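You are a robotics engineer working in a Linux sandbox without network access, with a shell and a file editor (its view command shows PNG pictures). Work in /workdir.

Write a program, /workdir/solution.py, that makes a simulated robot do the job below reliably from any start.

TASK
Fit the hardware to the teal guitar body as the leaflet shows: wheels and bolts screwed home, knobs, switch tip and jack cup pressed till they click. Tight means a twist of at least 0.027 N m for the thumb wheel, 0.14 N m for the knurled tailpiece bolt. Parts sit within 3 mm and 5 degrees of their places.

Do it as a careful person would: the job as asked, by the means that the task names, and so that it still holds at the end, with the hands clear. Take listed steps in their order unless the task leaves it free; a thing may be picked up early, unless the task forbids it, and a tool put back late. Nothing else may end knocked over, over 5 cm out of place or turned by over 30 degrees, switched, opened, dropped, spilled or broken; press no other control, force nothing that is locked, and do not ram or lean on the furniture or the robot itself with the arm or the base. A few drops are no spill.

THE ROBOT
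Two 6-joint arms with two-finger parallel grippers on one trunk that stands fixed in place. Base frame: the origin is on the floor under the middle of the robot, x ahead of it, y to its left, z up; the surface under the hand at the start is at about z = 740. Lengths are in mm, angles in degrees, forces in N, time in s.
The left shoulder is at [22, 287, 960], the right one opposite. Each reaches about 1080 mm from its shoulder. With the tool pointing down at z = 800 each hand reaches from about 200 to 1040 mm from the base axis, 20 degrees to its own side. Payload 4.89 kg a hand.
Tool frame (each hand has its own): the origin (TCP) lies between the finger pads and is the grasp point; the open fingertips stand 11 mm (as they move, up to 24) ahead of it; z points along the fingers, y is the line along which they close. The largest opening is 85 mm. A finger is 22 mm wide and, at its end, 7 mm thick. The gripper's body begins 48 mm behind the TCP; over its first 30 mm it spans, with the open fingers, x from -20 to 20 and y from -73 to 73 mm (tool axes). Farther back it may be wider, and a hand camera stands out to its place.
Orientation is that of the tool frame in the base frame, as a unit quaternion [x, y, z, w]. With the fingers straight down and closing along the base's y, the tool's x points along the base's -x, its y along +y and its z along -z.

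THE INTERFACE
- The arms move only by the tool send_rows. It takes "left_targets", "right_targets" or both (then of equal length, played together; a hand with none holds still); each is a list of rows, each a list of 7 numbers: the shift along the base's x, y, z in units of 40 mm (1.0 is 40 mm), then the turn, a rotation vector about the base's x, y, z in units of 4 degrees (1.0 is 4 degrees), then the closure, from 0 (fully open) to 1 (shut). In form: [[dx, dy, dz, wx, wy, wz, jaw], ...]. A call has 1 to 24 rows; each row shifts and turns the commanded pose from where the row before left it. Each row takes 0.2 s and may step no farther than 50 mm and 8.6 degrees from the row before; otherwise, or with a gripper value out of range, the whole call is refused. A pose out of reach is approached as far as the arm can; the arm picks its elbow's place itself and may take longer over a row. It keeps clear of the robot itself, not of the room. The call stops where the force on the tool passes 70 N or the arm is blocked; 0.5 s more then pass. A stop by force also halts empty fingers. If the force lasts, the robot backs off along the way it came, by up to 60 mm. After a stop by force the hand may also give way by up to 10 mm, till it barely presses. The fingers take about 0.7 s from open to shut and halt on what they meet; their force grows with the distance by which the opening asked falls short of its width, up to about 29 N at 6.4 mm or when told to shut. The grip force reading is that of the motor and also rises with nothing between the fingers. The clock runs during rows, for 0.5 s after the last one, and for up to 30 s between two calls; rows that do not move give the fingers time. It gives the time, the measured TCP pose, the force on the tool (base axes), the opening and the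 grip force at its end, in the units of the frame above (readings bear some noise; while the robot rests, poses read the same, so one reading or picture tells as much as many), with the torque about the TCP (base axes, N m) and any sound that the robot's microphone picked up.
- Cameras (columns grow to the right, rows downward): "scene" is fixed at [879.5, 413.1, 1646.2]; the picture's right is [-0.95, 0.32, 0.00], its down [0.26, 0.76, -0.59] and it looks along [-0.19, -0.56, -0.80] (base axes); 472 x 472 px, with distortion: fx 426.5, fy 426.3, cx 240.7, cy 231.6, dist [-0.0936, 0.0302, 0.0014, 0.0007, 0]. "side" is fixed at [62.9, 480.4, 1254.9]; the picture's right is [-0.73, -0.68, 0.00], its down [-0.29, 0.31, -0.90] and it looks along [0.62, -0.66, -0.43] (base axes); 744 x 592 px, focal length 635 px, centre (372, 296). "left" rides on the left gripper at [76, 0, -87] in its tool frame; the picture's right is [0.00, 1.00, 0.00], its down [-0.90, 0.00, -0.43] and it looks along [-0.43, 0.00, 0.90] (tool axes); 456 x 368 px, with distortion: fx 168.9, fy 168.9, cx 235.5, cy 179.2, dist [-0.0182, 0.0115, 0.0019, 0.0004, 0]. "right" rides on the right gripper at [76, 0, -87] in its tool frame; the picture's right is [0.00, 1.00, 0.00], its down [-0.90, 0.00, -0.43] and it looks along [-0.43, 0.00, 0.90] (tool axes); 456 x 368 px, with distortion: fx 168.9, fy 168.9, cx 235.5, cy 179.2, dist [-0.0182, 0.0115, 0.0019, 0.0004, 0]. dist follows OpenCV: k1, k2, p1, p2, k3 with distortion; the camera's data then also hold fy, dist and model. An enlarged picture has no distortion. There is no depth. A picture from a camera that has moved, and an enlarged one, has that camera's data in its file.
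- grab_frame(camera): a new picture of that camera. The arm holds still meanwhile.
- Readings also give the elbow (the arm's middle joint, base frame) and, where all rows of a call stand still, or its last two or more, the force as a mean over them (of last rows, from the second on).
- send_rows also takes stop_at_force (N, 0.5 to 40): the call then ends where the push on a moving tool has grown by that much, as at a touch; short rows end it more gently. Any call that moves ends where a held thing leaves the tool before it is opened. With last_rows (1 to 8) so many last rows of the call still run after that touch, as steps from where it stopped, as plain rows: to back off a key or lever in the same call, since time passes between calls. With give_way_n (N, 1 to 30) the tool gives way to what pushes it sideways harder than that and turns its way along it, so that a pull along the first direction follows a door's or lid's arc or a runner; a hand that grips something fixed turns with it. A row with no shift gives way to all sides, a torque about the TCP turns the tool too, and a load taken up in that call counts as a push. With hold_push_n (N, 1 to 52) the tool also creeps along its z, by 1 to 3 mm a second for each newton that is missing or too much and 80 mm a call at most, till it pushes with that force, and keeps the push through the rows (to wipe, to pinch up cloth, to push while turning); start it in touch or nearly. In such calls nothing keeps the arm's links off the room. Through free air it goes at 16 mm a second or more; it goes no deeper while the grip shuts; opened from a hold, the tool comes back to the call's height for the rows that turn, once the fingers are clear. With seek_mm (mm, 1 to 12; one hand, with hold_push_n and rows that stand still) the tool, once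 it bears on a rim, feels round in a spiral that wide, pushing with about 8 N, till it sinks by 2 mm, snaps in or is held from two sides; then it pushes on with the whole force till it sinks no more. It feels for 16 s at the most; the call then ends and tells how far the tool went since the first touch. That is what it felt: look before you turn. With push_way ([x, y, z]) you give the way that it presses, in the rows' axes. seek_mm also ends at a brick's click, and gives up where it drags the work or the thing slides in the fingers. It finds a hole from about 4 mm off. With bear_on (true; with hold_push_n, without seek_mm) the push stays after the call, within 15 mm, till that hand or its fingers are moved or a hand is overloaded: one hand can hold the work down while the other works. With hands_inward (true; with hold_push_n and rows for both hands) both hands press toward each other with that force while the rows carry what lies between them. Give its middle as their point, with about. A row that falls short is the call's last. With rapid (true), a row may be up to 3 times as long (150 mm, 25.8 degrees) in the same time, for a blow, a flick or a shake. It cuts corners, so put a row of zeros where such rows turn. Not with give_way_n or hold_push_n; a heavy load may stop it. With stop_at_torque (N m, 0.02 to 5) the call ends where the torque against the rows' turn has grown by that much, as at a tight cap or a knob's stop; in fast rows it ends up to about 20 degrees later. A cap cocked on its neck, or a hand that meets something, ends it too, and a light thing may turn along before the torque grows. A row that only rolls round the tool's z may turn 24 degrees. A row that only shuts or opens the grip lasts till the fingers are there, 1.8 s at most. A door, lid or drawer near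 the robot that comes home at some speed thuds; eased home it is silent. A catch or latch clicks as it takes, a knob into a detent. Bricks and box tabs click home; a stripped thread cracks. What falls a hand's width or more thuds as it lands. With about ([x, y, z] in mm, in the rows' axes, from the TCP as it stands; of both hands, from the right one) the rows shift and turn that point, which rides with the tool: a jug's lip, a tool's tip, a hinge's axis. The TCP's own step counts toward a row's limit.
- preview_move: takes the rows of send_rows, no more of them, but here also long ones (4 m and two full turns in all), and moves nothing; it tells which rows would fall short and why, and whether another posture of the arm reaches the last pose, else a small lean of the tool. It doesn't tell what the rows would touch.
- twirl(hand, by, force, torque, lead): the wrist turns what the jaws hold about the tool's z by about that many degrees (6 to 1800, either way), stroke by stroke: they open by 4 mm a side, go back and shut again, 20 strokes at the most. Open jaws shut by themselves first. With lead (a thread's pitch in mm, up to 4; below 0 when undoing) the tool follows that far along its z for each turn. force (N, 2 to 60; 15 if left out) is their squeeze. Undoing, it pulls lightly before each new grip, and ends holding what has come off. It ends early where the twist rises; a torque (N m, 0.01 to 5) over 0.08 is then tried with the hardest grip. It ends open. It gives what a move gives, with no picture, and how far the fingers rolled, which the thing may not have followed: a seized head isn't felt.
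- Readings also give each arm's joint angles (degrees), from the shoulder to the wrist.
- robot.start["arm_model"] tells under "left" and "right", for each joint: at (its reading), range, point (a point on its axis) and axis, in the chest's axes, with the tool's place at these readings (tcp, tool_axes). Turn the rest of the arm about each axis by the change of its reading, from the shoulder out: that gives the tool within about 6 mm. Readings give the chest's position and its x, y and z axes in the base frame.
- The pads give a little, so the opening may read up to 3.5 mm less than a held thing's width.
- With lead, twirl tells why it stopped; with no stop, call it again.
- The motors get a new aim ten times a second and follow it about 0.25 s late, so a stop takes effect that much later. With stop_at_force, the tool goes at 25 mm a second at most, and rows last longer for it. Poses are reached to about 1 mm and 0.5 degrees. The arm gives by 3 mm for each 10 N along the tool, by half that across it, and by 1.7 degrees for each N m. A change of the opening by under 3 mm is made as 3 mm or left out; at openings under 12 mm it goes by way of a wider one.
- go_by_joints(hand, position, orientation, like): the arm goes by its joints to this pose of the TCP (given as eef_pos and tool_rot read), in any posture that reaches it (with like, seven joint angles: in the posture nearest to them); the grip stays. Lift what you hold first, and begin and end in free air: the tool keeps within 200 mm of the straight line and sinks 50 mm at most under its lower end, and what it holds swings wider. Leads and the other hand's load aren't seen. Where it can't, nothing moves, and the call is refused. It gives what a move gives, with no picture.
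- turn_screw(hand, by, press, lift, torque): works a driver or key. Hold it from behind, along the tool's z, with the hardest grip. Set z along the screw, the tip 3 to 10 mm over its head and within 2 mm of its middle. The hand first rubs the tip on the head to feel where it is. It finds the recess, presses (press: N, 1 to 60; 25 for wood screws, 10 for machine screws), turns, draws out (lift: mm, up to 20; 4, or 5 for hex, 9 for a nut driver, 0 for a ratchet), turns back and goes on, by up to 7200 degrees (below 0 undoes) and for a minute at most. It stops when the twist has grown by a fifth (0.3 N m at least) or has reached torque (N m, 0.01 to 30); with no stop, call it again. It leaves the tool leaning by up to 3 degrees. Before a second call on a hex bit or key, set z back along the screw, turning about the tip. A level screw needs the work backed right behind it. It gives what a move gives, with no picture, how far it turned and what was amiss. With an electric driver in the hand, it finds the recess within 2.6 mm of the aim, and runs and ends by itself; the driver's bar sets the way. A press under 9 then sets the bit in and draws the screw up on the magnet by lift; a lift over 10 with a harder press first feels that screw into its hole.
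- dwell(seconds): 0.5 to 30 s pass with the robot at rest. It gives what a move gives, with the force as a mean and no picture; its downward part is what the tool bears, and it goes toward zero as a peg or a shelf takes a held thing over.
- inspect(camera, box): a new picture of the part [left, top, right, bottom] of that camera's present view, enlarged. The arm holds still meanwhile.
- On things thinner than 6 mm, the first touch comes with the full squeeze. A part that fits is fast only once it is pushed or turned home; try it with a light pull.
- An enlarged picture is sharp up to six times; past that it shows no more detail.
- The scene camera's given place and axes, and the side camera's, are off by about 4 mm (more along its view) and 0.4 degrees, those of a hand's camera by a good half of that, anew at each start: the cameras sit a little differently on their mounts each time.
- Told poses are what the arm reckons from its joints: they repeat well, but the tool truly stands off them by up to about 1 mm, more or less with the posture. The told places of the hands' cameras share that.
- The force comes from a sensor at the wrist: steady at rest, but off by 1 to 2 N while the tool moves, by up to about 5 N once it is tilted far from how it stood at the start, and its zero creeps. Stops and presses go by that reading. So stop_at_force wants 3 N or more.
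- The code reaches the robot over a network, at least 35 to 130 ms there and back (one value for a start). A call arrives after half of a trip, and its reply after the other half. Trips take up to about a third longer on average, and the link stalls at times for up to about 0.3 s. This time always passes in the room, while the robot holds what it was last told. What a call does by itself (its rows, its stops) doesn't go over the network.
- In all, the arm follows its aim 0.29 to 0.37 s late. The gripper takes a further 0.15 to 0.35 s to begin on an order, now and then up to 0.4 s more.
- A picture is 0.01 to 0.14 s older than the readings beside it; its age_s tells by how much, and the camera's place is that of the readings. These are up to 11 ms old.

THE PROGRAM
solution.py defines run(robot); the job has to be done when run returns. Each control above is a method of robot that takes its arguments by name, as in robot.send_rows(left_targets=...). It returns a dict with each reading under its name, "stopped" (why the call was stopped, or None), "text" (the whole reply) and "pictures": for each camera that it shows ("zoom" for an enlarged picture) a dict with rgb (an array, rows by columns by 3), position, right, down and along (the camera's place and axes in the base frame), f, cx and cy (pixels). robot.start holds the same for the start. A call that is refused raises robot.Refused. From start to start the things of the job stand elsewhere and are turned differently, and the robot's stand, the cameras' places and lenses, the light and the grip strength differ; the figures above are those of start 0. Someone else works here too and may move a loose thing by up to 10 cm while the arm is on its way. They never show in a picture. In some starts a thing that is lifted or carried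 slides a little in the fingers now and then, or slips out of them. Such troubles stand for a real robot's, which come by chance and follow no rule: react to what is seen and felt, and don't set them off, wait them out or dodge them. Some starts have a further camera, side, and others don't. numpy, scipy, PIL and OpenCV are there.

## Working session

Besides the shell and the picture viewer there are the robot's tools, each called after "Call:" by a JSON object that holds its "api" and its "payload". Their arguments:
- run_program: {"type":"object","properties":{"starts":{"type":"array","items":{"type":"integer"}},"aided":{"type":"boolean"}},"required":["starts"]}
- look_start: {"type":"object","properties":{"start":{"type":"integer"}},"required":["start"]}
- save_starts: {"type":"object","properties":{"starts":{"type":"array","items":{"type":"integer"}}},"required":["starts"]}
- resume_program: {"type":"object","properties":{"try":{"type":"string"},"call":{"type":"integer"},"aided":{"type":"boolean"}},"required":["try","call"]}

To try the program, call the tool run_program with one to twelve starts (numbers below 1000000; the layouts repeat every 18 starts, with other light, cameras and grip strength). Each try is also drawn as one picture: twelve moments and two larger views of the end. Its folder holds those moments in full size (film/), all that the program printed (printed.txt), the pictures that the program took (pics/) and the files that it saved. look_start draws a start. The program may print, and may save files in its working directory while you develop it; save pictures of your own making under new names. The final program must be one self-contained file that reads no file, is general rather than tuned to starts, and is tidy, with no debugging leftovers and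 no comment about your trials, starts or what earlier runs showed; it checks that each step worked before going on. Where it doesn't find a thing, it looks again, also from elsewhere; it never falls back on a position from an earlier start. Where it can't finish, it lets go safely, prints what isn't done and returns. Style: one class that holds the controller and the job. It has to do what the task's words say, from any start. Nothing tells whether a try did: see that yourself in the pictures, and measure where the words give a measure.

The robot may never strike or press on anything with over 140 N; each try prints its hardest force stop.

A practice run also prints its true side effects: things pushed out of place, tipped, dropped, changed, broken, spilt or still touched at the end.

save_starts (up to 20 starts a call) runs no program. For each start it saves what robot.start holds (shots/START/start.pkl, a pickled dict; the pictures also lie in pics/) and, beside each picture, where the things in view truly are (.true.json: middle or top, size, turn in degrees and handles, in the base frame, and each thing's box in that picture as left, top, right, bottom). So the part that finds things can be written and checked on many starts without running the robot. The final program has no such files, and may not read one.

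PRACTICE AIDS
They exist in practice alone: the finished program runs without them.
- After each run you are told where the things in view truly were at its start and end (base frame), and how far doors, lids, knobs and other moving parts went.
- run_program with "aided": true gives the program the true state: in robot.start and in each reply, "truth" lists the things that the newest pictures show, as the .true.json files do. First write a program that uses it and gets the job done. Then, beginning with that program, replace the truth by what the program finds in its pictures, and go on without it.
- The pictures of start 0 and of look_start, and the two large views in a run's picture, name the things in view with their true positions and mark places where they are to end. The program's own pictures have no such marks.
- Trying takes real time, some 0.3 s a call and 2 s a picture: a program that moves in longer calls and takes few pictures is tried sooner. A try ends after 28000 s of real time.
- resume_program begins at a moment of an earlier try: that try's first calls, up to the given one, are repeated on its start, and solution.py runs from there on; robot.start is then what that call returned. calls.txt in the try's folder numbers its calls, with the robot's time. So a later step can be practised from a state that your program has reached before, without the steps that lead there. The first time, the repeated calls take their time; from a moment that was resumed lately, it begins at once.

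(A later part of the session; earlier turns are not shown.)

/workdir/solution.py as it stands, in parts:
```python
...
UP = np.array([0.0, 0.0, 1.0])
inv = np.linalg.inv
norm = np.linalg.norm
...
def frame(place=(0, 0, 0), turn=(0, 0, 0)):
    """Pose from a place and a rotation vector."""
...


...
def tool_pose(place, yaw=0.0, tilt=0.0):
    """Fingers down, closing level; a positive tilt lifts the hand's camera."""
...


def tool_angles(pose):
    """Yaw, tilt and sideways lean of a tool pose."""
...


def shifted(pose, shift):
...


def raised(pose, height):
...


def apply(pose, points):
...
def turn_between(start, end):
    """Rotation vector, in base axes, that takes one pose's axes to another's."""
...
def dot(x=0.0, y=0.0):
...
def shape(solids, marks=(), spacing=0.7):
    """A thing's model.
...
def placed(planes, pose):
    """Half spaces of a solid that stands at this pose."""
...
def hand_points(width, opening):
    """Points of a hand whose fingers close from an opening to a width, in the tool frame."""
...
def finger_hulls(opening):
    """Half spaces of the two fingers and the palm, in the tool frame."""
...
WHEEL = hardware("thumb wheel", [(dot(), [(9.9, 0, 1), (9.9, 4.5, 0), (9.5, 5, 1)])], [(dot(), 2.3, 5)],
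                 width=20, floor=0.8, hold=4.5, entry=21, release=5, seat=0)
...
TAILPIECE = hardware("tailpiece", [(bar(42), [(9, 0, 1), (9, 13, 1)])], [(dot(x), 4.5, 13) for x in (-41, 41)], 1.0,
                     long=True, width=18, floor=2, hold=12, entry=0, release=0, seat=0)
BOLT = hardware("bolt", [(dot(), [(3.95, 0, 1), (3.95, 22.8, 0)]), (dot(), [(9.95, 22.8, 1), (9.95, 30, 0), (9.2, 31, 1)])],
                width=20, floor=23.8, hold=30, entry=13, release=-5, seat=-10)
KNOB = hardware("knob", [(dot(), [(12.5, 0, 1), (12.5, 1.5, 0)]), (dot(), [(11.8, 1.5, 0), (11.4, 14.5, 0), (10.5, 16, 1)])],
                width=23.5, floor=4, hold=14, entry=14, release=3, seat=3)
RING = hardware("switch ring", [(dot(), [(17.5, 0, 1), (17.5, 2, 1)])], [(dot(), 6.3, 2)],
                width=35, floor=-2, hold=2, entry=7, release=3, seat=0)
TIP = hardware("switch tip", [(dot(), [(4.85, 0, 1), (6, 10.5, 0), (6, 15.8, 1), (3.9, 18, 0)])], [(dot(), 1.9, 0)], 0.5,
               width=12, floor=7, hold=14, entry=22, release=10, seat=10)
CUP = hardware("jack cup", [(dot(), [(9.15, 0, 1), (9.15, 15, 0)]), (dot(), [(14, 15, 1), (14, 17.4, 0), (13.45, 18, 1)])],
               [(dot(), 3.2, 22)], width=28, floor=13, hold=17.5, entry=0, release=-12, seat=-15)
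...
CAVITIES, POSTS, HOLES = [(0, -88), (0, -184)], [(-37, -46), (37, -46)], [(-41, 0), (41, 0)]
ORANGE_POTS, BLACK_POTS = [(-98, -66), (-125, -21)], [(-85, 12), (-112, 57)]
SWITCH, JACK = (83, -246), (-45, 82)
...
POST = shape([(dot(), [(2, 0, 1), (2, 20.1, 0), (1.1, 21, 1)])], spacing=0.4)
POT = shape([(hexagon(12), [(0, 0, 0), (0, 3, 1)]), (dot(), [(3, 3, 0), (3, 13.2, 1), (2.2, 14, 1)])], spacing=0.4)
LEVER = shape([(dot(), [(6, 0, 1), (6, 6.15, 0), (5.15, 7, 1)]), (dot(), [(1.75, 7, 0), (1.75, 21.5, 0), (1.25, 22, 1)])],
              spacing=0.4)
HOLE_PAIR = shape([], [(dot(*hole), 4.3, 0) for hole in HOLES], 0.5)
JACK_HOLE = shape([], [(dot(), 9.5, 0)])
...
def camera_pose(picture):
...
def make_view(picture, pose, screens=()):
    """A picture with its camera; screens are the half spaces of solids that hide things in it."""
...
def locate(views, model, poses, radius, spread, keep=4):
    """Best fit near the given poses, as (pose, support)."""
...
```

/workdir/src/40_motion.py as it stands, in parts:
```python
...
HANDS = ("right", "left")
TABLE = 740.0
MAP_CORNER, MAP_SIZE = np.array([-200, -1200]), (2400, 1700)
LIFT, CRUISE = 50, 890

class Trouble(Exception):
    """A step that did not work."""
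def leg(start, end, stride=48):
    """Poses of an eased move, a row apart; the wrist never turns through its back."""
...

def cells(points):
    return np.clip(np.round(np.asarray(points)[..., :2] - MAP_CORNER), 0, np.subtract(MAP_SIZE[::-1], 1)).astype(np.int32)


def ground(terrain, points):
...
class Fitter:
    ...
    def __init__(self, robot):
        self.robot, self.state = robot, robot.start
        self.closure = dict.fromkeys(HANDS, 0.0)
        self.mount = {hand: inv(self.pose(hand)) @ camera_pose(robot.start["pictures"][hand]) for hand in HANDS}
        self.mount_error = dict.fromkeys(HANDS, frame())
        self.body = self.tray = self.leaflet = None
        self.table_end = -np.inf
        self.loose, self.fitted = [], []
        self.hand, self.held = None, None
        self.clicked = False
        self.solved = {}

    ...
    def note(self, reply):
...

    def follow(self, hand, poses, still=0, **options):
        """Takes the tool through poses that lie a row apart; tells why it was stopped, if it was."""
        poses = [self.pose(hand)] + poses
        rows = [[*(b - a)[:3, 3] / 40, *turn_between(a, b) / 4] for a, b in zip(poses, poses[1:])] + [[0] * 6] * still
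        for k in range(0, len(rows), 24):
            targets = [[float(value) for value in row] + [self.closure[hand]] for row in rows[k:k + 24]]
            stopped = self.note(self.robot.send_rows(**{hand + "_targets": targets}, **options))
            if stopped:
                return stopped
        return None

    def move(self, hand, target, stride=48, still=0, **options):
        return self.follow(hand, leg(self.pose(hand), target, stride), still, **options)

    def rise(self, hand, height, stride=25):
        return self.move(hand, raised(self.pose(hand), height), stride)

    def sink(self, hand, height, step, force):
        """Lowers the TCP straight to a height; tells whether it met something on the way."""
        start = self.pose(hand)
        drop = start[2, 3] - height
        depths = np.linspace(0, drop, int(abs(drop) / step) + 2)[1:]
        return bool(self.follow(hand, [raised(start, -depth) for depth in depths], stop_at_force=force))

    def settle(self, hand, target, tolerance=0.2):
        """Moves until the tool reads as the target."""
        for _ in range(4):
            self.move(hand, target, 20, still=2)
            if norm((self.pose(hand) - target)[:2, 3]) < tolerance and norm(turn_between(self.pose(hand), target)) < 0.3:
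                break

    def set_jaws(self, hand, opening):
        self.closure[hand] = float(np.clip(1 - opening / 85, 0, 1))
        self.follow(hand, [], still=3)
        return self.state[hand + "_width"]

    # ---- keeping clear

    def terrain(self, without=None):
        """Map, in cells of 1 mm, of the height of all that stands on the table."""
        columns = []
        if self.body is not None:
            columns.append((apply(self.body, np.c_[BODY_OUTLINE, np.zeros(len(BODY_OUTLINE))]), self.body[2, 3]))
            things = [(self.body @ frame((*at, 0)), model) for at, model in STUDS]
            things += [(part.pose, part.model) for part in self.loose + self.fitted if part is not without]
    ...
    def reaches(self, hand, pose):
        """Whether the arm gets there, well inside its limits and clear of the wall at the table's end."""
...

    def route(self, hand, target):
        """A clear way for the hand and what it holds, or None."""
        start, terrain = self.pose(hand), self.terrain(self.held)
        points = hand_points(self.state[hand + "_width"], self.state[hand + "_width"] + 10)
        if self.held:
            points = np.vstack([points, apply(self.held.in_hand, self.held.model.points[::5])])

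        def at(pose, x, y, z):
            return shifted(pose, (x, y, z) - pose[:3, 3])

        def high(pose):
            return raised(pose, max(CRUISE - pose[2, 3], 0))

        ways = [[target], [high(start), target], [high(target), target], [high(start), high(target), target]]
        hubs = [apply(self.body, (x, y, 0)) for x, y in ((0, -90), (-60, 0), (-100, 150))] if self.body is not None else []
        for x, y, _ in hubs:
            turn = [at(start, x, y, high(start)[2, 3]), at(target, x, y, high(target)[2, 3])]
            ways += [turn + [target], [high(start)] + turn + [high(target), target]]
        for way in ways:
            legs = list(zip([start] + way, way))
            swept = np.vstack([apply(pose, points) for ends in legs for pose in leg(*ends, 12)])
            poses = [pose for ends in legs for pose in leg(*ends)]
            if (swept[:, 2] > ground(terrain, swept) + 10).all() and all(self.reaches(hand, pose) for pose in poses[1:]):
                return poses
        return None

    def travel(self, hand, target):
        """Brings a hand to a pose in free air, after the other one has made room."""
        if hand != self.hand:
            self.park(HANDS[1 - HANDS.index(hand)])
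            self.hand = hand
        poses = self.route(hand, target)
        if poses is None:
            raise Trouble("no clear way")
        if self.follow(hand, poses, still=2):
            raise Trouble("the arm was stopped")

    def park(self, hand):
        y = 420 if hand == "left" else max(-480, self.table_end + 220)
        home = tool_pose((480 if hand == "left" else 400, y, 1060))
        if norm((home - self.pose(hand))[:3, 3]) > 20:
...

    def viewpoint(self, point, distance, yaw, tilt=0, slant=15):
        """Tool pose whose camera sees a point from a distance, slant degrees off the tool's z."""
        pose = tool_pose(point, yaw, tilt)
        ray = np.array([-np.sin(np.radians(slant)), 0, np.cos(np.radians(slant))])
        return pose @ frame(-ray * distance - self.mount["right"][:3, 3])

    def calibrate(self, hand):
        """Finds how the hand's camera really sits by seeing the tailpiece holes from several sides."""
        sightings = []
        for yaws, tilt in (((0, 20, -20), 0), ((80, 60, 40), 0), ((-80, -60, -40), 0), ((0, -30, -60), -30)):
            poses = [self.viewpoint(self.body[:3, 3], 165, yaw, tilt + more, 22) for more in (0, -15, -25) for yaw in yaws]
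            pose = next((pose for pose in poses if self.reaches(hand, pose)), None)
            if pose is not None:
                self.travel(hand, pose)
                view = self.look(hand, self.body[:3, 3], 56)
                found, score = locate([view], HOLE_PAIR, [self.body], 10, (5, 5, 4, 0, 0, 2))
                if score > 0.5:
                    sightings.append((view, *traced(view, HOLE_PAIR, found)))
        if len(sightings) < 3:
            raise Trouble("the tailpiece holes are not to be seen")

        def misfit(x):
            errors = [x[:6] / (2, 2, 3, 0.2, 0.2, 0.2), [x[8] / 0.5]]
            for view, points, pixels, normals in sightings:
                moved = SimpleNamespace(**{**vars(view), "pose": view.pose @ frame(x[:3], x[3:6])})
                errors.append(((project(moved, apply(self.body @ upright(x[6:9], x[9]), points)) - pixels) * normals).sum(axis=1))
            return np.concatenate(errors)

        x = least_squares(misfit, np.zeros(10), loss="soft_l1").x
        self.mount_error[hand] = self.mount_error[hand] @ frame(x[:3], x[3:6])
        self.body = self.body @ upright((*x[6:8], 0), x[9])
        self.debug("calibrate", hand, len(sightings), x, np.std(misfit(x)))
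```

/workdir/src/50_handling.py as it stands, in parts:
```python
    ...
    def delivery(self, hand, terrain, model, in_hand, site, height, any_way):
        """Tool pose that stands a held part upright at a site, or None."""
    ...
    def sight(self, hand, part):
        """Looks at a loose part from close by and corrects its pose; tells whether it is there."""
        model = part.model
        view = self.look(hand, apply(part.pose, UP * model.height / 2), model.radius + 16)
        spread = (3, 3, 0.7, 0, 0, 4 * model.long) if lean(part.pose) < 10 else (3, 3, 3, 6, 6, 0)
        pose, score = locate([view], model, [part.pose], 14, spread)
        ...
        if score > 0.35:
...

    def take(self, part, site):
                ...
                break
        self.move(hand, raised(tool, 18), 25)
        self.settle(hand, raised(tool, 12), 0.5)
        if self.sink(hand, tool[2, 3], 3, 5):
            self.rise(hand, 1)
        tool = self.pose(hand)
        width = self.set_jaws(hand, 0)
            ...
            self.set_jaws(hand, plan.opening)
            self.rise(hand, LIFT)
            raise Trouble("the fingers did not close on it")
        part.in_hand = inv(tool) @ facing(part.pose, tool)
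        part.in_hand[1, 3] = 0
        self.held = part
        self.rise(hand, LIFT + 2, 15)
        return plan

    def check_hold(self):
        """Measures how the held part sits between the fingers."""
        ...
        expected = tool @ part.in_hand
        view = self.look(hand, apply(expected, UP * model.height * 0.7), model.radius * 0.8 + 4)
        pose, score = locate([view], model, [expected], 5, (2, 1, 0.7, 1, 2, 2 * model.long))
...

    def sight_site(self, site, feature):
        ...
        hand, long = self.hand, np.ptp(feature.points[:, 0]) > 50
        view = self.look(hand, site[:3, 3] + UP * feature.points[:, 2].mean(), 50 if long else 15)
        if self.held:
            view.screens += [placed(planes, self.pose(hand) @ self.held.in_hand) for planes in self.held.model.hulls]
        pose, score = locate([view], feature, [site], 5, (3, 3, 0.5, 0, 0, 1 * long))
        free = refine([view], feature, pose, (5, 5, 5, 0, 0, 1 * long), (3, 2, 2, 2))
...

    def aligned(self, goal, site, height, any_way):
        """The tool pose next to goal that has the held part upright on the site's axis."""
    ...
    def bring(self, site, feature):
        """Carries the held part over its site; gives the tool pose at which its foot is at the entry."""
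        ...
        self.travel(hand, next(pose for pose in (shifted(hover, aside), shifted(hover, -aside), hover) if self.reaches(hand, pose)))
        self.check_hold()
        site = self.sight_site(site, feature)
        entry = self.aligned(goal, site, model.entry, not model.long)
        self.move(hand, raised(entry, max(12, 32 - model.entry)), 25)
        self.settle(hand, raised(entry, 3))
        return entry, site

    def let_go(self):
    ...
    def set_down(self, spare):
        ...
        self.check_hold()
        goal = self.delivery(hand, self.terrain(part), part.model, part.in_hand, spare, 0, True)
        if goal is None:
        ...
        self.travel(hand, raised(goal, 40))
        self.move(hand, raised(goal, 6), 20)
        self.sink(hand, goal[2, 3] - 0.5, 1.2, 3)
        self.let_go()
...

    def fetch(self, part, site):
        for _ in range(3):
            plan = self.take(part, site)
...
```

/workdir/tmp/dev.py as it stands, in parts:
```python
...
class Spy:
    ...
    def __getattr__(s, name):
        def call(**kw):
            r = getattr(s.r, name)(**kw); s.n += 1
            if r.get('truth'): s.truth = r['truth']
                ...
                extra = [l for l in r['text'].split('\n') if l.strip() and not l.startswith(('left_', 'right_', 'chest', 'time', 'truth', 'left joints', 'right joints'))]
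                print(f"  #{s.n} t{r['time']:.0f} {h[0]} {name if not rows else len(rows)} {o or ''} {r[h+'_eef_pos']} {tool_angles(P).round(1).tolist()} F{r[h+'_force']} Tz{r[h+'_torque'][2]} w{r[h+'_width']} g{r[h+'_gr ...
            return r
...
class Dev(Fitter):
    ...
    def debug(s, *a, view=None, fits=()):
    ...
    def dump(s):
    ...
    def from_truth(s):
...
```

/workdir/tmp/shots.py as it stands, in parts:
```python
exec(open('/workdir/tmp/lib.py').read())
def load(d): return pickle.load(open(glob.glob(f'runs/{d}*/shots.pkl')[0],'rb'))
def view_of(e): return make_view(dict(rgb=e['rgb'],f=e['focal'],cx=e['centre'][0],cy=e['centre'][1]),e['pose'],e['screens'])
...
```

```bash
cd /workdir; python - <<'EOF'
p='/workdir/src/40_motion.py'; s=open(p).read()
a=s.index('    def follow('); b=s.index('    # ---- keeping clear')
s=s[:a]+'''    def follow(self, hand, poses, still=0, **options):
        """Takes the tool through poses that lie a row apart; tells why it was stopped, if it was."""
        poses = [self.aim[hand]] + poses + (poses or [self.aim[hand]])[-1:] * still
        rows = [[*map(float, np.r_[(b - a)[:3, 3] / 40, turn_between(a, b) / 4]), self.closure[hand]]
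                for a, b in zip(poses, poses[1:])]
        for k in range(0, len(rows), 24):
            if self.note(self.robot.send_rows(**{hand + "_targets": rows[k:k + 24]}, **options)):
                self.aim[hand] = self.pose(hand)
                return self.state["stopped"]
        self.aim[hand] = poses[-1]
        return None

    def move(self, hand, *targets, stride=48, still=0):
        """A move in free air. The aim is kept in step with the readings, whose scatter is averaged out."""
        stopped = self.follow(hand, legs([self.aim[hand], *targets], stride), still)
        aim, pose = self.aim[hand], self.pose(hand)
        if still and norm((pose - aim)[:3, 3]) < 3:
            self.aim[hand] = frame((aim + 0.35 * (pose - aim))[:3, 3], 0.35 * turn_between(aim, pose)) @ shifted(aim, -aim[:3, 3])
        return stopped

    def rise(self, hand, height, stride=25, still=0):
        return self.move(hand, raised(self.aim[hand], height), stride=stride, still=still)

    def sink(self, hand, height, step, force):
        """Lowers the TCP straight to a height; tells whether it met something on the way."""
        start = self.aim[hand]
        drop = start[2, 3] - height
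        depths = np.linspace(0, drop, int(abs(drop) / step) + 2)[1:]
        met = self.follow(hand, [raised(start, -depth) for depth in depths], stop_at_force=force)
        if met and "as was asked" in met:
            self.aim[hand] = raised(start, self.pose(hand)[2, 3] - start[2, 3])
        return bool(met)

    def set_jaws(self, hand, opening):
        self.closure[hand] = float(np.clip(1 - opening / 85, 0, 1))
        self.follow(hand, [], still=1)
        return self.state[hand + "_width"]

'''+s[b:]
s=s.replace('''        self.closure = dict.fromkeys''','''        self.aim = {hand: self.pose(hand) for hand in HANDS}
        self.closure = dict.fromkeys''')
s=s.replace('''def cells(''','''def legs(way, stride=48):
    return [pose for start, end in zip(way, way[1:]) if not np.allclose(start, end, atol=0.01) for pose in leg(start, end, stride)]


def cells(''')
a=s.index('    def route('); b=s.index('    def viewpoint(')
s=s[:a]+'''    def route(self, hand, target):
        """Corners of a clear way for the hand and what it holds, or None. Both ends are met from above."""
        start, width = self.aim[hand], self.state[hand + "_width"]
        terrain = cv2.dilate(self.terrain(self.held), np.ones((21, 21)))
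        points = hand_points(width, max(width, 85 * (1 - self.closure[hand])))
        if self.held:
            points = np.vstack([points, apply(self.held.in_hand, self.held.model.points[::3])])

        def high(pose, height):
            return raised(pose, max(height - apply(pose, points)[:, 2].min(), 0))

        def over(pose, place):
            return shifted(pose, (*(place - pose[:3, 3])[:2], 0))

        ways = [[high(start, z), high(target, z)] for z in (TABLE + 55, TABLE + 85, TABLE + 130)]
        for at in HUBS if self.body is not None else ():
            hub = apply(self.body, (*at, 0))
            ways += [[first, over(first, hub), over(last, hub), last] for first, last in ways[1:3]]
        for way in ways:
            swept = np.vstack([apply(pose, points) for pose in legs(way, 12) or way])
            if (swept[:, 2] > ground(terrain, swept) + 10).all() and all(self.reaches(hand, pose) for pose in legs(way)[1:]):
                return way + [target]
        return None

    def travel(self, hand, target):
        """Brings a hand to a pose in free air, after the other one has made room."""
        if hand != self.hand:
            self.park(HANDS[1 - HANDS.index(hand)])
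            self.hand = hand
        way = self.route(hand, target)
        if way is None:
            raise Trouble("no clear way")
        if self.move(hand, *way, still=1):
            raise Trouble("the arm was stopped")

    def park(self, hand):
        y = 420 if hand == "left" else max(-480, self.table_end + 220)
        home = tool_pose((480 if hand == "left" else 400, y, 1000))
        if norm((home - self.aim[hand])[:3, 3]) > 20:
            self.move(hand, *self.route(hand, home) or [raised(self.aim[hand], 100)])

    # ---- looking

    def look(self, hand, points, margin):
        """Enlarged picture of some points and a margin (mm) round them."""
        lens, tool = self.robot.start["pictures"][hand], self.pose(hand)
        local = apply(inv(tool @ self.mount[hand] @ self.mount_error[hand]), np.atleast_2d(points))
        low, high = ((local[:, :2] + side * margin) / local[:, 2:] * lens["f"] + (lens["cx"], lens["cy"]) for side in (-1, 1))
        size = np.array(lens["rgb"].shape[1::-1])
        extent = size * np.clip(((high.max(axis=0) - low.min(axis=0)) / size).max(), 1 / 6, 1) / 2
        middle = np.clip((high.max(axis=0) + low.min(axis=0)) / 2, extent, size - extent)
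        picture = self.robot.inspect(camera=hand, box=[*map(float, np.r_[middle - extent, middle + extent])])["pictures"]["zoom"]
        camera = camera_pose(picture)
        camera[:3, 3] = tool[:3, 3] - camera[:3, :3] @ inv(self.mount[hand])[:3, 3]
        screens = [placed(planes, tool) for planes in finger_hulls(self.state[hand + "_width"])]
        return make_view(picture, camera @ self.mount_error[hand], screens)

'''+s[b:]
s=s.replace("view = self.look(hand, self.body[:3, 3], 56)","view = self.look(hand, apply(self.body, HOLE_PAIR.points), 10)")
s=s.replace("                if score > 0.5:\n","                self.debug('holes', (found - self.body)[:3, 3], score, view=view, fits=[(HOLE_PAIR, found)])\n                if score > 0.5:\n")
s=s.replace("LIFT, CRUISE = 50, 890","LIFT = 45\nHUBS = [(0, -90), (-60, 0), (-100, 150)]")
open(p,'w').write(s)
p='/workdir/src/50_handling.py'; s=open(p).read()
s=s.replace("self.look(hand, apply(part.pose, UP * model.height / 2), model.radius + 16)","self.look(hand, apply(part.pose, model.points), 14)")
s=s.replace("self.look(hand, apply(expected, UP * model.height * 0.7), model.radius * 0.8 + 4)","self.look(hand, apply(expected, model.points), 4)")
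s=s.replace("self.look(hand, site[:3, 3] + UP * feature.points[:, 2].mean(), 50 if long else 15)","self.look(hand, apply(site, feature.points), 8)")
s=s.replace("locate([view], feature, [site], 5,","locate([view], feature, [site], 10,")
s=s.replace('''        self.move(hand, raised(tool, 18), 25)
        self.settle(hand, raised(tool, 12), 0.5)
        if self.sink(hand, tool[2, 3], 3, 5):
            self.rise(hand, 1)
''','''        self.move(hand, raised(tool, 30), raised(tool, 14), stride=25)
        if self.sink(hand, tool[2, 3], 3.5, 5):
            self.rise(hand, 1.2)
''')
s=s.replace("        self.rise(hand, LIFT + 2, 15)\n","        self.rise(hand, 25, 10)\n")
s=s.replace('''        self.move(hand, raised(entry, max(12, 32 - model.entry)), 25)
        self.settle(hand, raised(entry, 3))
''','''        self.move(hand, raised(entry, max(14, 34 - model.entry)), raised(entry, 3), stride=20)
''')
s=s.replace('''        self.check_hold()
        goal = self.delivery(hand, self.terrain(part), part.model, part.in_hand, spare, 0, True)''','''        goal = self.delivery(hand, self.terrain(part), part.model, part.in_hand, spare, 0, True)''')
s=s.replace('''        self.move(hand, raised(goal, 6), 20)
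''','''        self.check_hold()
        goal = self.aligned(goal, spare, 0, True)
        self.move(hand, raised(goal, 4), stride=20)
''')
s=s.replace("        self.rise(hand, LIFT)\n\n    def fetch","\n    def fetch")
open(p,'w').write(s)
p='/workdir/tmp/dev.py'; s=open(p).read()
s=s.replace("r = getattr(s.r, name)(**kw); s.n += 1","t0 = time.time(); r = getattr(s.r, name)(**kw); s.n += 1; t0 = time.time() - t0").replace("t{r['time']:.0f} ","t{r['time']:.0f}/{t0:.0f} ")
s=s.replace("' | '.join(l[:130] for l in extra)","' | '.join(l[:150].replace(' hand): the force on the tool changed by as much as was asked; the commanded pose now lies on the row', 'F')[:(30 if 'force on the tool changed' in l else 150)] for l in extra)")
open(p,'w').write(s)
EOF
cat > tmp/exp3.py <<'EOF'


TOP_HOLE = shape([], [(dot(), 4.5, 13)], 0.5)


def experiment(s):
    s.from_truth()
    s.calibrate('left'); s.calibrate('right')
    def pick(m, colour=None): return next(p for p in s.loose if p.model is m and colour in (None, p.colour))
    def done(p, site, z):
        s.loose = [q for q in s.loose if q is not p]; p.pose = site @ frame((0, 0, z)); s.fitted.append(p)
    def peek(site, m, z):
        s.rise(s.hand, 40, still=1); e = site @ frame((0, 0, z)); v = s.look(s.hand, apply(e, m.points), 8)
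        pose, sc = locate([v], m, [raised(e, k) for k in range(-6, 10, 2)], 2, (.5, .5, 3, 0, 0, 0)); s.debug('peek', (pose - site)[:3, 3], sc, view=v, fits=[(m, pose)])
    def foot(p): return (s.pose(s.hand) @ p.in_hand)[2, 3] - 785
    def probe(p, to, step=1.5, force=4):
        s.debug('probe', s.sink(s.hand, s.pose(s.hand)[2, 3] - foot(p) + to, step, force), 'foot', foot(p))
    def roll(to, **kw):
        a = s.aim[s.hand]; y = tool_angles(a)[0]; q = s.state[s.hand + '_joint angles'][6]; by = to - q
        n = int(abs(by) / 24) + 1
        return s.follow(s.hand, [a @ frame(turn=(0, 0, by * k / n * (1 if s.hand == 'left' else -1))) for k in range(1, n + 1)], **kw)
    def screw(p, lead, strokes, guard, torque):
        sg = 1 if s.hand == 'left' else -1
        for k in range(strokes):
            s.set_jaws(s.hand, 27); roll(-165 * sg)
            if k: s.rise(s.hand, -lead * 330 / 360)
            s.set_jaws(s.hand, 18)
            if roll(165 * sg, stop_at_torque=guard): break
        s.set_jaws(s.hand, 27); roll(0)
        for k in range(4):
            s.note(s.robot.twirl(hand=s.hand, by=1800, force=15, torque=torque, lead=lead))
            if 'twist' in s.state['text'] or s.state['stopped']: break
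        s.held = None; s.closure[s.hand] = 1 - s.state[s.hand + '_width'] / 85; s.aim[s.hand] = s.pose(s.hand)
        roll(0)
    def step(f):
        try: f()
        except Trouble as e:
            s.debug('TROUBLE', str(e)); s.set_jaws(s.hand, 50); s.held = None; s.rise(s.hand, 50)
    def wheel():
        p = pick(WHEEL); site = s.body @ frame((*POSTS[0], 0)); s.fetch(p, site); e, site = s.bring(site, POST)
        probe(p, 1); screw(p, .7, 6, .06, .045); peek(site, WHEEL, 0); done(p, site, 0)
    def tail():
        p = pick(TAILPIECE); site = s.body; s.fetch(p, site); e, site = s.bring(site, HOLE_PAIR)
        probe(p, -1.5, 1.2, 3); s.let_go(); peek(site, TAILPIECE, 0); done(p, site, 0)
    def bolt():
        p = pick(BOLT); site = s.body @ frame((*HOLES[0], 0)); s.fetch(p, site); e, site = s.bring(site, TOP_HOLE)
        probe(p, -9); screw(p, 1.25, 3, .1, .2); peek(site, BOLT, -10); done(p, site, -10)
    def push(m, at, feature, z0, z1, colour=None):
        p = pick(m, colour); site = s.body @ frame((*at, 0)); s.fetch(p, site); e, site = s.bring(site, feature)
        probe(p, z0); probe(p, z0 - 8, 1.2, 12); probe(p, z0 - 12, 1.2, 15); s.let_go(); peek(site, m, z1); done(p, site, z1)
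    def ring_():
        p = pick(RING); site = s.body @ frame((*SWITCH, 0)); s.fetch(p, site); e, site = s.bring(site, LEVER)
        probe(p, 3); s.let_go(); peek(site, RING, 0); done(p, site, 0)
    def cup():
        p = pick(CUP); site = s.body @ frame((*JACK, 0)); s.fetch(p, site); e, site = s.bring(site, JACK_HOLE)
        probe(p, -12); s.let_go(); s.rise(s.hand, 16); s.set_jaws(s.hand, 0)
        for f in (4, 12, 15): s.debug('top', s.sink(s.hand, 785 + 20, 1.2, f), s.pose(s.hand)[2, 3] - 24 - 785)
        s.closure[s.hand] = .5; peek(site, CUP, -15); done(p, site, -15)
    step(wheel); step(tail); step(ring_); step(lambda: push(TIP, SWITCH, LEVER, 8, 10)); step(bolt)
    step(lambda: push(KNOB, ORANGE_POTS[0], POT, 2, 3, 'orange')); step(cup)


def run(robot):
    s = Dev(robot)
    try:
        experiment(s)
    finally:
        s.dump()
EOF
sed -i 's/^def load(d)/TOP_HOLE = shape([], [(dot(), 4.5, 13)], 0.5)\ndef load(d)/' tmp/shots.py
cat src/*.py tmp/dev.py tmp/exp3.py > solution.py; python -c "import solution"
```

```text
(no output)
```

Call:
{"api": "run_program", "payload": {"starts": [28], "aided": true}}

```text
start 28: the program ran to its end; ended at 566 s after 191 calls; force stops 0; side effects: none; picture: runs/012_start28/film.png
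truly, at the start (base frame, mm): cream pickup middle [744.0, -494.0, 754.0], turned -126.0 degrees; cream pickup middle [850.0, -497.0, 754.0], turned 167.0 degrees; six-saddle bridge middle [590.0, -465.0, 746.0], turned 123.0 degrees; tailpiece middle [609.0, -539.0, 746.0], turned -79.0 degrees; cream switch ring middle [682.0, 145.0, 765.0], turned -90.0 degrees; thumb wheel middle [730.0, 170.0, 766.0], turned -90.0 degrees; knurled tailpiece bolt middle [845.0, 170.0, 758.0], turned -90.0 degrees; orange ribbed knob middle [610.0, 162.0, 748.0], turned -13.0 degrees; black ribbed knob middle [517.0, 27.0, 748.0], turned -92.0 degrees; thumb wheel middle [730.0, 120.0, 766.0], turned -90.0 degrees; knurled tailpiece bolt middle [845.0, 120.0, 758.0], turned -90.0 degrees; orange ribbed knob middle [595.0, 103.0, 748.0], turned -1.0 degrees; black ribbed knob middle [853.0, 232.0, 748.0], turned -18.0 degrees; cream switch tip middle [785.0, 170.0, 765.0], turned -90.0 degrees; jack cup middle [785.0, 120.0, 759.0], turned -90.0 degrees; black lead middle [719.0, 316.0, 743.0]
truly, at the end (base frame, mm): cream pickup middle [744.0, -494.0, 754.0], turned -126.0 degrees; cream pickup middle [850.0, -497.0, 754.0], turned 167.0 degrees; six-saddle bridge middle [590.0, -465.0, 746.0], turned 123.0 degrees; tailpiece middle [710.0, -75.0, 791.0], turned -89.0 degrees; cream switch ring middle [792.0, -320.0, 786.0], turned -90.0 degrees; thumb wheel middle [672.0, -120.0, 791.0], turned -4.0 degrees; knurled tailpiece bolt middle [668.0, -74.0, 791.0], turned -103.0 degrees; orange ribbed knob middle [611.0, -140.0, 797.0], turned -14.0 degrees; black ribbed knob middle [517.0, 27.0, 748.0], turned -92.0 degrees; thumb wheel middle [730.0, 120.0, 766.0], turned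 -90.0 degrees; knurled tailpiece bolt middle [845.0, 120.0, 758.0], turned -90.0 degrees; orange ribbed knob middle [595.0, 103.0, 748.0], turned -1.0 degrees; black ribbed knob middle [853.0, 232.0, 748.0], turned -18.0 degrees; cream switch tip middle [793.0, -320.0, 805.0], turned -90.0 degrees; jack cup middle [664.0, 8.0, 782.0], turned -90.0 degrees; teal guitar body middle [709.0, -173.0, 775.0], turned -90.0 degrees
```

```bash
cd /workdir; sed "s/stop_at_//; s/stopped in row/st/" runs/012_start28/log.txt | grep -v '^  #.* [lr] [0-9]*  \[.* $' | cut -c1-250 ; python tmp/shots.py 012_start28 6 0.68
```

```text
[0] holes [1.59 1.08 3.88] 0.84
[1] holes [-0.75  2.01  3.94] 0.9
[2] holes [ 1.57 -1.45  3.78] 0.85
[3] holes [-0.76  1.35  4.63] 0.81
 calibrate left 4 [-1.41 -2.43  2.93  0.23  0.09  0.05  0.03  0.1   0.34 -0.19] 0.51
[4] holes [-3.85 -1.2   2.31] 0.92
[5] holes [ 0.22 -3.4   2.86] 0.94
[6] holes [-2.26  3.49  2.67] 0.94
[7] holes [-4.94 -0.78  0.15] 0.92
 calibrate right 4 [ 0.58  1.17  4.94 -0.14  0.21  0.17 -0.42  0.26 -0.92  0.06] 1.23
 plan right [0. 0. 0.] [730.   170.   788.39] 34.0 False
[8] sight thumb wheel [-1.06  0.07 -0.19] 0.76
  #24 t50/1 r 5 {'force': 5} [728.6, 169.9, 788.2] [0.1, -0.1, -0.0] F[0.0, 0.3, 0.3] Tz0.02 w34.4 g0.0 
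[9] hold thumb wheel [ 0.37 -0.   -0.19] [-0.92  0.1  -0.  ] 0.81 free [ 0.37 -0.05 -0.2 ] [-1.66  0.03  0.  ]
[10] site [-0.11 -0.4   0.06] 0.0 0.81 free [-0.6  -0.39  1.23]
  #31 t62/5 r 16 {'force': 4} [671.7, -120.0, 816.6] [-0.5, -0.1, 0.8] F[0.0, 0.0, 0.5] Tz0.01 w20.0 g37.2 st 14 (rightF's li
 probe True foot 7.03
  #35 t68/3 r 2 {'torque': 0.06} [672.1, -119.3, 816.9] [120.1, -0.9, -0.7] F[3.0, 2.8, -0.1] Tz0.01 w20.0 g18.1 
  #37 t71/2 r 12  [671.5, -118.8, 816.9] [-169.9, 0.4, -0.7] F[-0.1, 0.6, -0.4] Tz-0.01 w27.2 g0.1 right hand out of reach, approached as far as the arm can: row 4 (row 4: joint 6 at its end (1 is at the shoulder); short by 1.0 mm and 20.0 degrees)
  #40 t74/3 r 1 {'torque': 0.06} [671.5, -120.0, 816.3] [-170.1, 0.4, -0.4] F[-0.7, -3.4, 0.0] Tz0.0 w19.6 g17.9 right hand out of reach, approached as far as the arm can: row 1 (row 1: joint 6 at its end (1 is at the shoulder); short by 1.0 mm and 1
  #42 t77/1 r 15  [671.7, -118.4, 816.0] [-170.1, 0.3, -0.3] F[0.0, 0.3, -0.1] Tz0.0 w26.8 g0.0 right hand out of reach, approached as far as the arm can: row 1 (row 1: joint 6 at its end (1 is at the shoulder); short by 1.0 mm and 23.0 degrees)
  #45 t80/3 r 1 {'torque': 0.06} [671.5, -119.9, 815.2] [-169.8, 0.3, 0.0] F[1.6, -5.3, -0.4] Tz0.0 w19.6 g18.3 right hand out of reach, approached as far as the arm can: row 1 (row 1: joint 6 at its end (1 is at the shoulder); short by 1.0 mm and 10
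  #47 t83/1 r 15  [671.7, -118.5, 815.1] [-169.8, 0.3, 0.0] F[0.2, 0.0, -0.2] Tz0.01 w26.8 g0.1 right hand out of reach, approached as far as the arm can: row 1 (row 1: joint 6 at its end (1 is at the shoulder); short by 1.0 mm and 23.0 degrees)
  #50 t86/3 r 1 {'torque': 0.06} [672.0, -119.7, 814.1] [-169.9, 0.4, 0.4] F[1.5, -5.2, 0.2] Tz0.0 w19.6 g18.3 right hand out of reach, approached as far as the arm can: row 1 (row 1: joint 6 at its end (1 is at the shoulder); short by 1.0 mm and 10.
  #52 t89/1 r 15  [671.9, -118.3, 813.8] [-169.9, 0.4, 0.5] F[0.2, 0.4, -0.6] Tz0.0 w26.8 g0.1 right hand out of reach, approached as far as the arm can: row 1 (row 1: joint 6 at its end (1 is at the shoulder); short by 1.0 mm and 23.0 degrees)
  #55 t92/3 r 1 {'torque': 0.06} [672.2, -119.5, 813.0] [-169.4, 0.6, 0.5] F[2.1, -4.8, -0.4] Tz0.01 w19.2 g17.6 right hand out of reach, approached as far as the arm can: row 1 (row 1: joint 6 at its end (1 is at the shoulder); short by 1.0 mm and 1
  #57 t95/1 r 15  [672.0, -118.1, 813.0] [-169.4, 0.6, 0.5] F[0.2, 0.4, -0.1] Tz0.0 w26.8 g0.1 right hand out of reach, approached as far as the arm can: row 1 (row 1: joint 6 at its end (1 is at the shoulder); short by 1.0 mm and 23.0 degrees)
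  #60 t98/3 r 1 {'torque': 0.06} [672.5, -119.2, 811.8] [-169.6, 0.5, 0.7] F[1.0, -5.2, 0.1] Tz0.0 w19.2 g18.4 right hand out of reach, approached as far as the arm can: row 1 (row 1: joint 6 at its end (1 is at the shoulder); short by 1.0 mm and 10.
  #62 t101/1 r 8  [672.6, -118.1, 812.2] [-169.6, 0.5, 0.7] F[-0.1, 0.3, -0.1] Tz0.01 w27.6 g0.1 right hand out of reach, approached as far as the arm can: row 1 (row 1: joint 6 at its end (1 is at the shoulder); short by 1.0 mm and 22.0 degrees)
  #63 t168/98 r twirl {'by': 1800, 'force': 15, 'torque': 0.045, 'lead': 0.7} [672.1, -120.1, 808.6] [-119.7, -0.5, 0.6] F[0.6, 0.2, -0.8] Tz0.0 w29.2 g0.1 fingers rolled: 1210.0 | strokes: 7
  #64 t226/82 r twirl {'by': 1800, 'force': 15, 'torque': 0.045, 'lead': 0.7} [673.0, -119.3, 808.3] [11.5, -0.3, -0.8] F[0.2, 0.2, -0.8] Tz0.01 w29.2 g0.1 fingers rolled: 376.0 | strokes: 7 | stopped: the twist at the wrist rose to the torque asked 
[11] peek [-0.24  0.1   3.7 ] 0.69
 plan right [56. 45.  0.] [ 614.01 -531.58  766.51] 61.46 True
[12] sight tailpiece [ 0.17 -0.21 -0.52] 0.66
  #71 t236/2 r 5 {'force': 5} [614.7, -531.9, 766.2] [56.0, 44.9, 0.0] F[0.3, 0.5, -0.5] Tz-0.04 w61.2 g0.0 
[13] hold tailpiece [-1.13  0.11 -0.29] [ 0.08 -0.61 -0.23] 0.84 free [-1.74  0.25 -1.49] [ 0.9  -0.52 -0.28]
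  #77 t248/2 r 4 {'force': 3} [762.7, -19.6, 811.7] [-45.3, 45.5, -0.1] F[0.5, -0.2, 0.0] Tz0.12 w18.0 g36.4 
 plan right [-45.48  -0.     0.  ] [755.3  -12.04 810.66] 32.0 False
[14] sight tailpiece [-0.29  0.31 -1.34] 0.92
  #82 t255/2 r 5 {'force': 5} [755.4, -12.2, 809.3] [-45.4, 0.1, -0.2] F[0.0, 0.8, -0.6] Tz0.01 w32.0 g0.0 
[15] hold tailpiece [ 0.13  0.13 -0.47] [ 0.29 -0.16 -0.5 ] 0.9 free [ 0.2   0.1  -0.68] [ 0.17 -0.39 -0.52]
[16] site [-0.8  -0.01 -0.09] 0.04 0.84 free [-0.57 -0.16 -0.47]
  #89 t265/2 r 4 {'force': 3} [709.4, -72.8, 810.0] [0.5, -0.2, -0.5] F[0.2, 0.2, -1.6] Tz0.01 w18.0 g36.7 
 probe False foot -1.11
[17] peek [ 0.51  0.26 -1.53] 0.84
 plan right [0. 0. 0.] [682.  145.  784.4] 49.0 False
[18] sight switch ring [-0.72  0.47 -0.55] 0.93
  #96 t273/2 r 5 {'force': 5} [681.5, 145.2, 784.2] [0.0, -0.1, -0.1] F[0.5, 0.3, -0.7] Tz0.01 w49.2 g0.1 
[19] hold switch ring [0.59 0.26 0.32] [-0.7  -0.41 -0.  ] 0.57 free [ 0.13 -0.01  1.08] [-4.38 -0.21 -0.01]
[20] site [ 0.62  0.34 -0.2 ] 0.0 0.73 free [ 0.84  0.34 -0.7 ]
  #103 t284/3 r 5 {'force': 4} [792.2, -319.9, 808.3] [0.0, 0.5, 0.7] F[0.7, 0.4, -0.4] Tz0.02 w34.8 g37.5 
 probe False foot 2.87
[21] peek [-0.56 -0.19 -0.33] 0.85
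 plan right [  0. -10.   0.] [781.75 170.   788.43] 26.0 False
[22] sight switch tip [-1.16  0.77 -0.32] 0.52
  #110 t295/2 r 5 {'force': 5} [780.6, 171.0, 787.6] [0.3, -10.2, -0.3] F[0.3, 0.6, -0.3] Tz-0.01 w25.6 g0.1 
[23] hold switch tip [ 0.39 -0.04 -0.17] [-0.36  0.12 -0.  ] 0.66 free [ 1.4  -0.16 -1.5 ] [-1.81  2.12 -0.  ]
[24] site [ 0.75 -0.06 -0.22] 0.0 0.75 free [ 1.22 -0.07 -1.02]
  #117 t306/5 r 12 {'force': 4} [788.8, -319.2, 833.8] [-0.2, -10.2, 0.0] F[0.7, 0.6, -2.0] Tz-0.01 w12.0 g36.5 st 8 (rightF's lin
 probe True foot 16.71
  #118 t309/6 r 14 {'force': 12} [789.0, -319.3, 832.1] [-0.2, -10.2, 0.0] F[0.2, -0.2, 0.1] Tz0.01 w12.0 g36.2 st 9 (rightF's lin
 probe True foot 15.01
  #119 t312/7 r 16 {'force': 15} [789.1, -319.2, 826.9] [-0.2, -10.2, 0.0] F[0.0, 0.7, 0.9] Tz0.0 w12.0 g36.6 heard: snap | st 12 (rightF's li
 probe True foot 9.81
[25] peek [1.61 0.38 7.84] 0.77
 plan left [0. 0. 0.] [845.   170.   790.39] 34.0 False
[26] sight bolt [0.14 0.02 0.21] 0.64
  #127 t325/2 l 5 {'force': 5} [845.6, 170.2, 790.8] [-0.1, -0.3, 0.1] F[-0.6, 0.0, 1.1] Tz0.0 w34.0 g0.0 
[27] hold bolt [0.52 0.19 0.17] [ 0.04 -0.78 -0.  ] 0.63 free [0.15 0.17 0.47] [-0.03 -0.54 -0.  ]
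[28] site [-0.56 -0.33  0.03] 0.0 0.98 free [-0.66 -0.33  0.27]
  #134 t336/6 l 17 {'force': 4} [668.9, -74.1, 831.4] [-0.1, 0.0, 0.3] F[-0.2, 0.8, 1.0] Tz0.01 w20.0 g37.4 st 13 (leftF's lin
 probe True foot -1.02
  #136 t340/2 l 9  [669.1, -72.6, 831.9] [146.5, -0.3, 0.6] F[-0.2, 0.0, 1.3] Tz0.0 w27.6 g0.1 left hand out of reach, approached as far as the arm can: row 7 (row 7: joint 6 at its end (1 is at the shoulder); short by 2.0 mm and 4.0 degrees)
  #138 t342/2 l 1 {'torque': 0.1} [668.6, -73.6, 831.8] [146.3, -0.3, 0.8] F[-4.6, -2.5, 0.6] Tz-0.01 w20.0 g17.5 left hand out of reach, approached as far as the arm can: row 1 (row 1: joint 6 at its end (1 is at the shoulder); short by 1.0 mm and 1
  #140 t345/1 l 15  [669.0, -73.1, 831.4] [146.3, -0.3, 0.8] F[-0.3, 0.6, 0.7] Tz0.01 w26.8 g0.1 left hand out of reach, approached as far as the arm can: row 1 (row 1: joint 6 at its end (1 is at the shoulder); short by 1.0 mm and 23.0 degrees)
  #143 t348/2 l 1 {'torque': 0.1} [668.4, -73.7, 830.6] [146.3, -0.3, 1.0] F[-2.0, -5.5, 0.6] Tz0.02 w20.0 g17.6 left hand out of reach, approached as far as the arm can: row 1 (row 1: joint 6 at its end (1 is at the shoulder); short by 1.0 mm and 10
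  #145 t352/2 l 15  [669.4, -73.1, 830.7] [146.3, -0.5, 0.9] F[-0.7, 0.1, 0.4] Tz0.0 w26.8 g0.0 left hand out of reach, approached as far as the arm can: row 1 (row 1: joint 6 at its end (1 is at the shoulder); short by 1.0 mm and 23.0 degrees)
  #148 t355/2 l 1 {'torque': 0.1} [668.7, -73.9, 829.6] [146.8, -0.2, 1.3] F[0.2, -3.8, 0.5] Tz0.02 w20.0 g17.7 left hand out of reach, approached as far as the arm can: row 1 (row 1: joint 6 at its end (1 is at the shoulder); short by 1.0 mm and 10.
  #150 t357/1 l 8  [669.5, -73.2, 829.6] [146.8, -0.3, 1.2] F[0.3, 0.5, 0.7] Tz0.0 w26.8 g0.0 left hand out of reach, approached as far as the arm can: row 1 (row 1: joint 6 at its end (1 is at the shoulder); short by 1.0 mm and 22.0 degrees)
  #151 t424/111 l twirl {'by': 1800, 'force': 15, 'torque': 0.2, 'lead': 1.25} [668.4, -73.8, 825.1] [-163.3, -1.4, 0.4] F[0.1, 0.4, 1.2] Tz0.0 w30.0 g0.1 fingers rolled: 1210.0 | strokes: 7
  #152 t486/96 l twirl {'by': 1800, 'force': 15, 'torque': 0.2, 'lead': 1.25} [668.9, -73.9, 822.9] [177.1, -1.4, 0.5] F[-0.9, 1.2, 0.6] Tz0.02 w29.2 g0.0 fingers rolled: 920.0 | strokes: 6
  #153 t509/41 l twirl {'by': 1800, 'force': 15, 'torque': 0.2, 'lead': 1.25} [668.8, -73.7, 823.0] [1.4, 1.4, -0.7] F[-0.9, 0.7, 0.3] Tz0.01 w29.2 g0.2 fingers rolled: 45.0 | strokes: 2 | stopped: the twist at the wrist rose to the torque asked for
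[29] peek [ 0.12  0.03 -9.36] 0.71
 plan left [0. 0. 0.] [610.   162.   767.46] 37.5 False
[30] sight knob [-0.15  0.85  0.27] 0.7
  #160 t518/2 l 5 {'force': 5} [609.9, 162.6, 767.9] [0.0, 0.0, 0.0] F[-1.0, 0.3, 0.3] Tz0.02 w37.2 g0.1 
[31] hold knob [0.05 0.25 0.37] [ 0.05 -0.04  0.  ] 0.71 free [0.03 0.26 0.41] [ 0.07 -0.04  0.  ]
[32] site [ 0.11 -0.66  0.01] 0.0 0.73 free [ 0.09 -0.66  0.07]
  #167 t528/4 l 11 {'force': 4} [611.8, -140.1, 820.9] [0.0, 0.0, 0.0] F[-0.1, 1.2, 0.8] Tz0.0 w23.2 g37.1 st 9 (leftF's line
 probe True foot 8.65
  #168 t531/6 l 13 {'force': 12} [611.7, -140.1, 817.1] [0.0, 0.0, 0.0] F[-0.7, 0.9, 1.3] Tz0.01 w23.2 g37.0 st 10 (leftF's lin
 probe True foot 4.85
  #169 t534/5 l 13 {'force': 15} [611.6, -140.1, 817.1] [0.0, 0.0, 0.0] F[0.2, 0.7, 1.4] Tz0.01 w23.2 g36.7 st 9 (leftF's line
 probe True foot 4.85
[33] peek [-0.05 -0.23  5.09] 0.67
 plan left [0. 0. 0.] [785.  120.  784.1] 42.0 False
[34] sight jack cup [-0.08  0.4   0.58] 0.78
  #176 t543/2 l 5 {'force': 5} [784.9, 120.0, 784.2] [0.0, 0.0, 0.0] F[-0.1, 0.5, 1.2] Tz0.02 w42.0 g0.2 
[35] hold jack cup [-0.2   0.28 -0.11] [ 0.09 -0.21  0.  ] 0.76 free [-0.16  0.28 -0.14] [ 0.09 -0.26 -0.  ]
[36] site [-0.7  -0.61 -0.12] 0.0 0.88 free [-0.52 -0.59 -0.56]
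  #183 t553/5 l 10 {'force': 4} [664.4, 7.8, 809.2] [0.0, 0.0, 0.0] F[-0.1, 0.1, 1.2] Tz0.01 w28.0 g36.8 
 probe False foot -11.54
  #187 t560/3 l 17 {'force': 4} [664.0, 7.6, 817.4] [0.0, 0.0, 0.0] F[0.2, 0.6, 1.8] Tz0.01 w0.0 g26.5 st 9 (leftF's line
 top True 8.4
  #188 t562/4 l 11 {'force': 12} [664.1, 7.5, 817.4] [0.0, 0.0, 0.0] F[-0.1, 1.0, 2.5] Tz0.0 w0.0 g27.3 st 7 (leftF's line
 top True 8.4
  #189 t564/4 l 11 {'force': 15} [664.2, 7.5, 817.3] [0.0, 0.0, 0.0] F[-0.5, 1.1, 2.4] Tz0.01 w0.0 g27.0 st 8 (leftF's line
 top True 8.3
[37] peek [  0.13  -0.2  -12.9 ] 0.63
```

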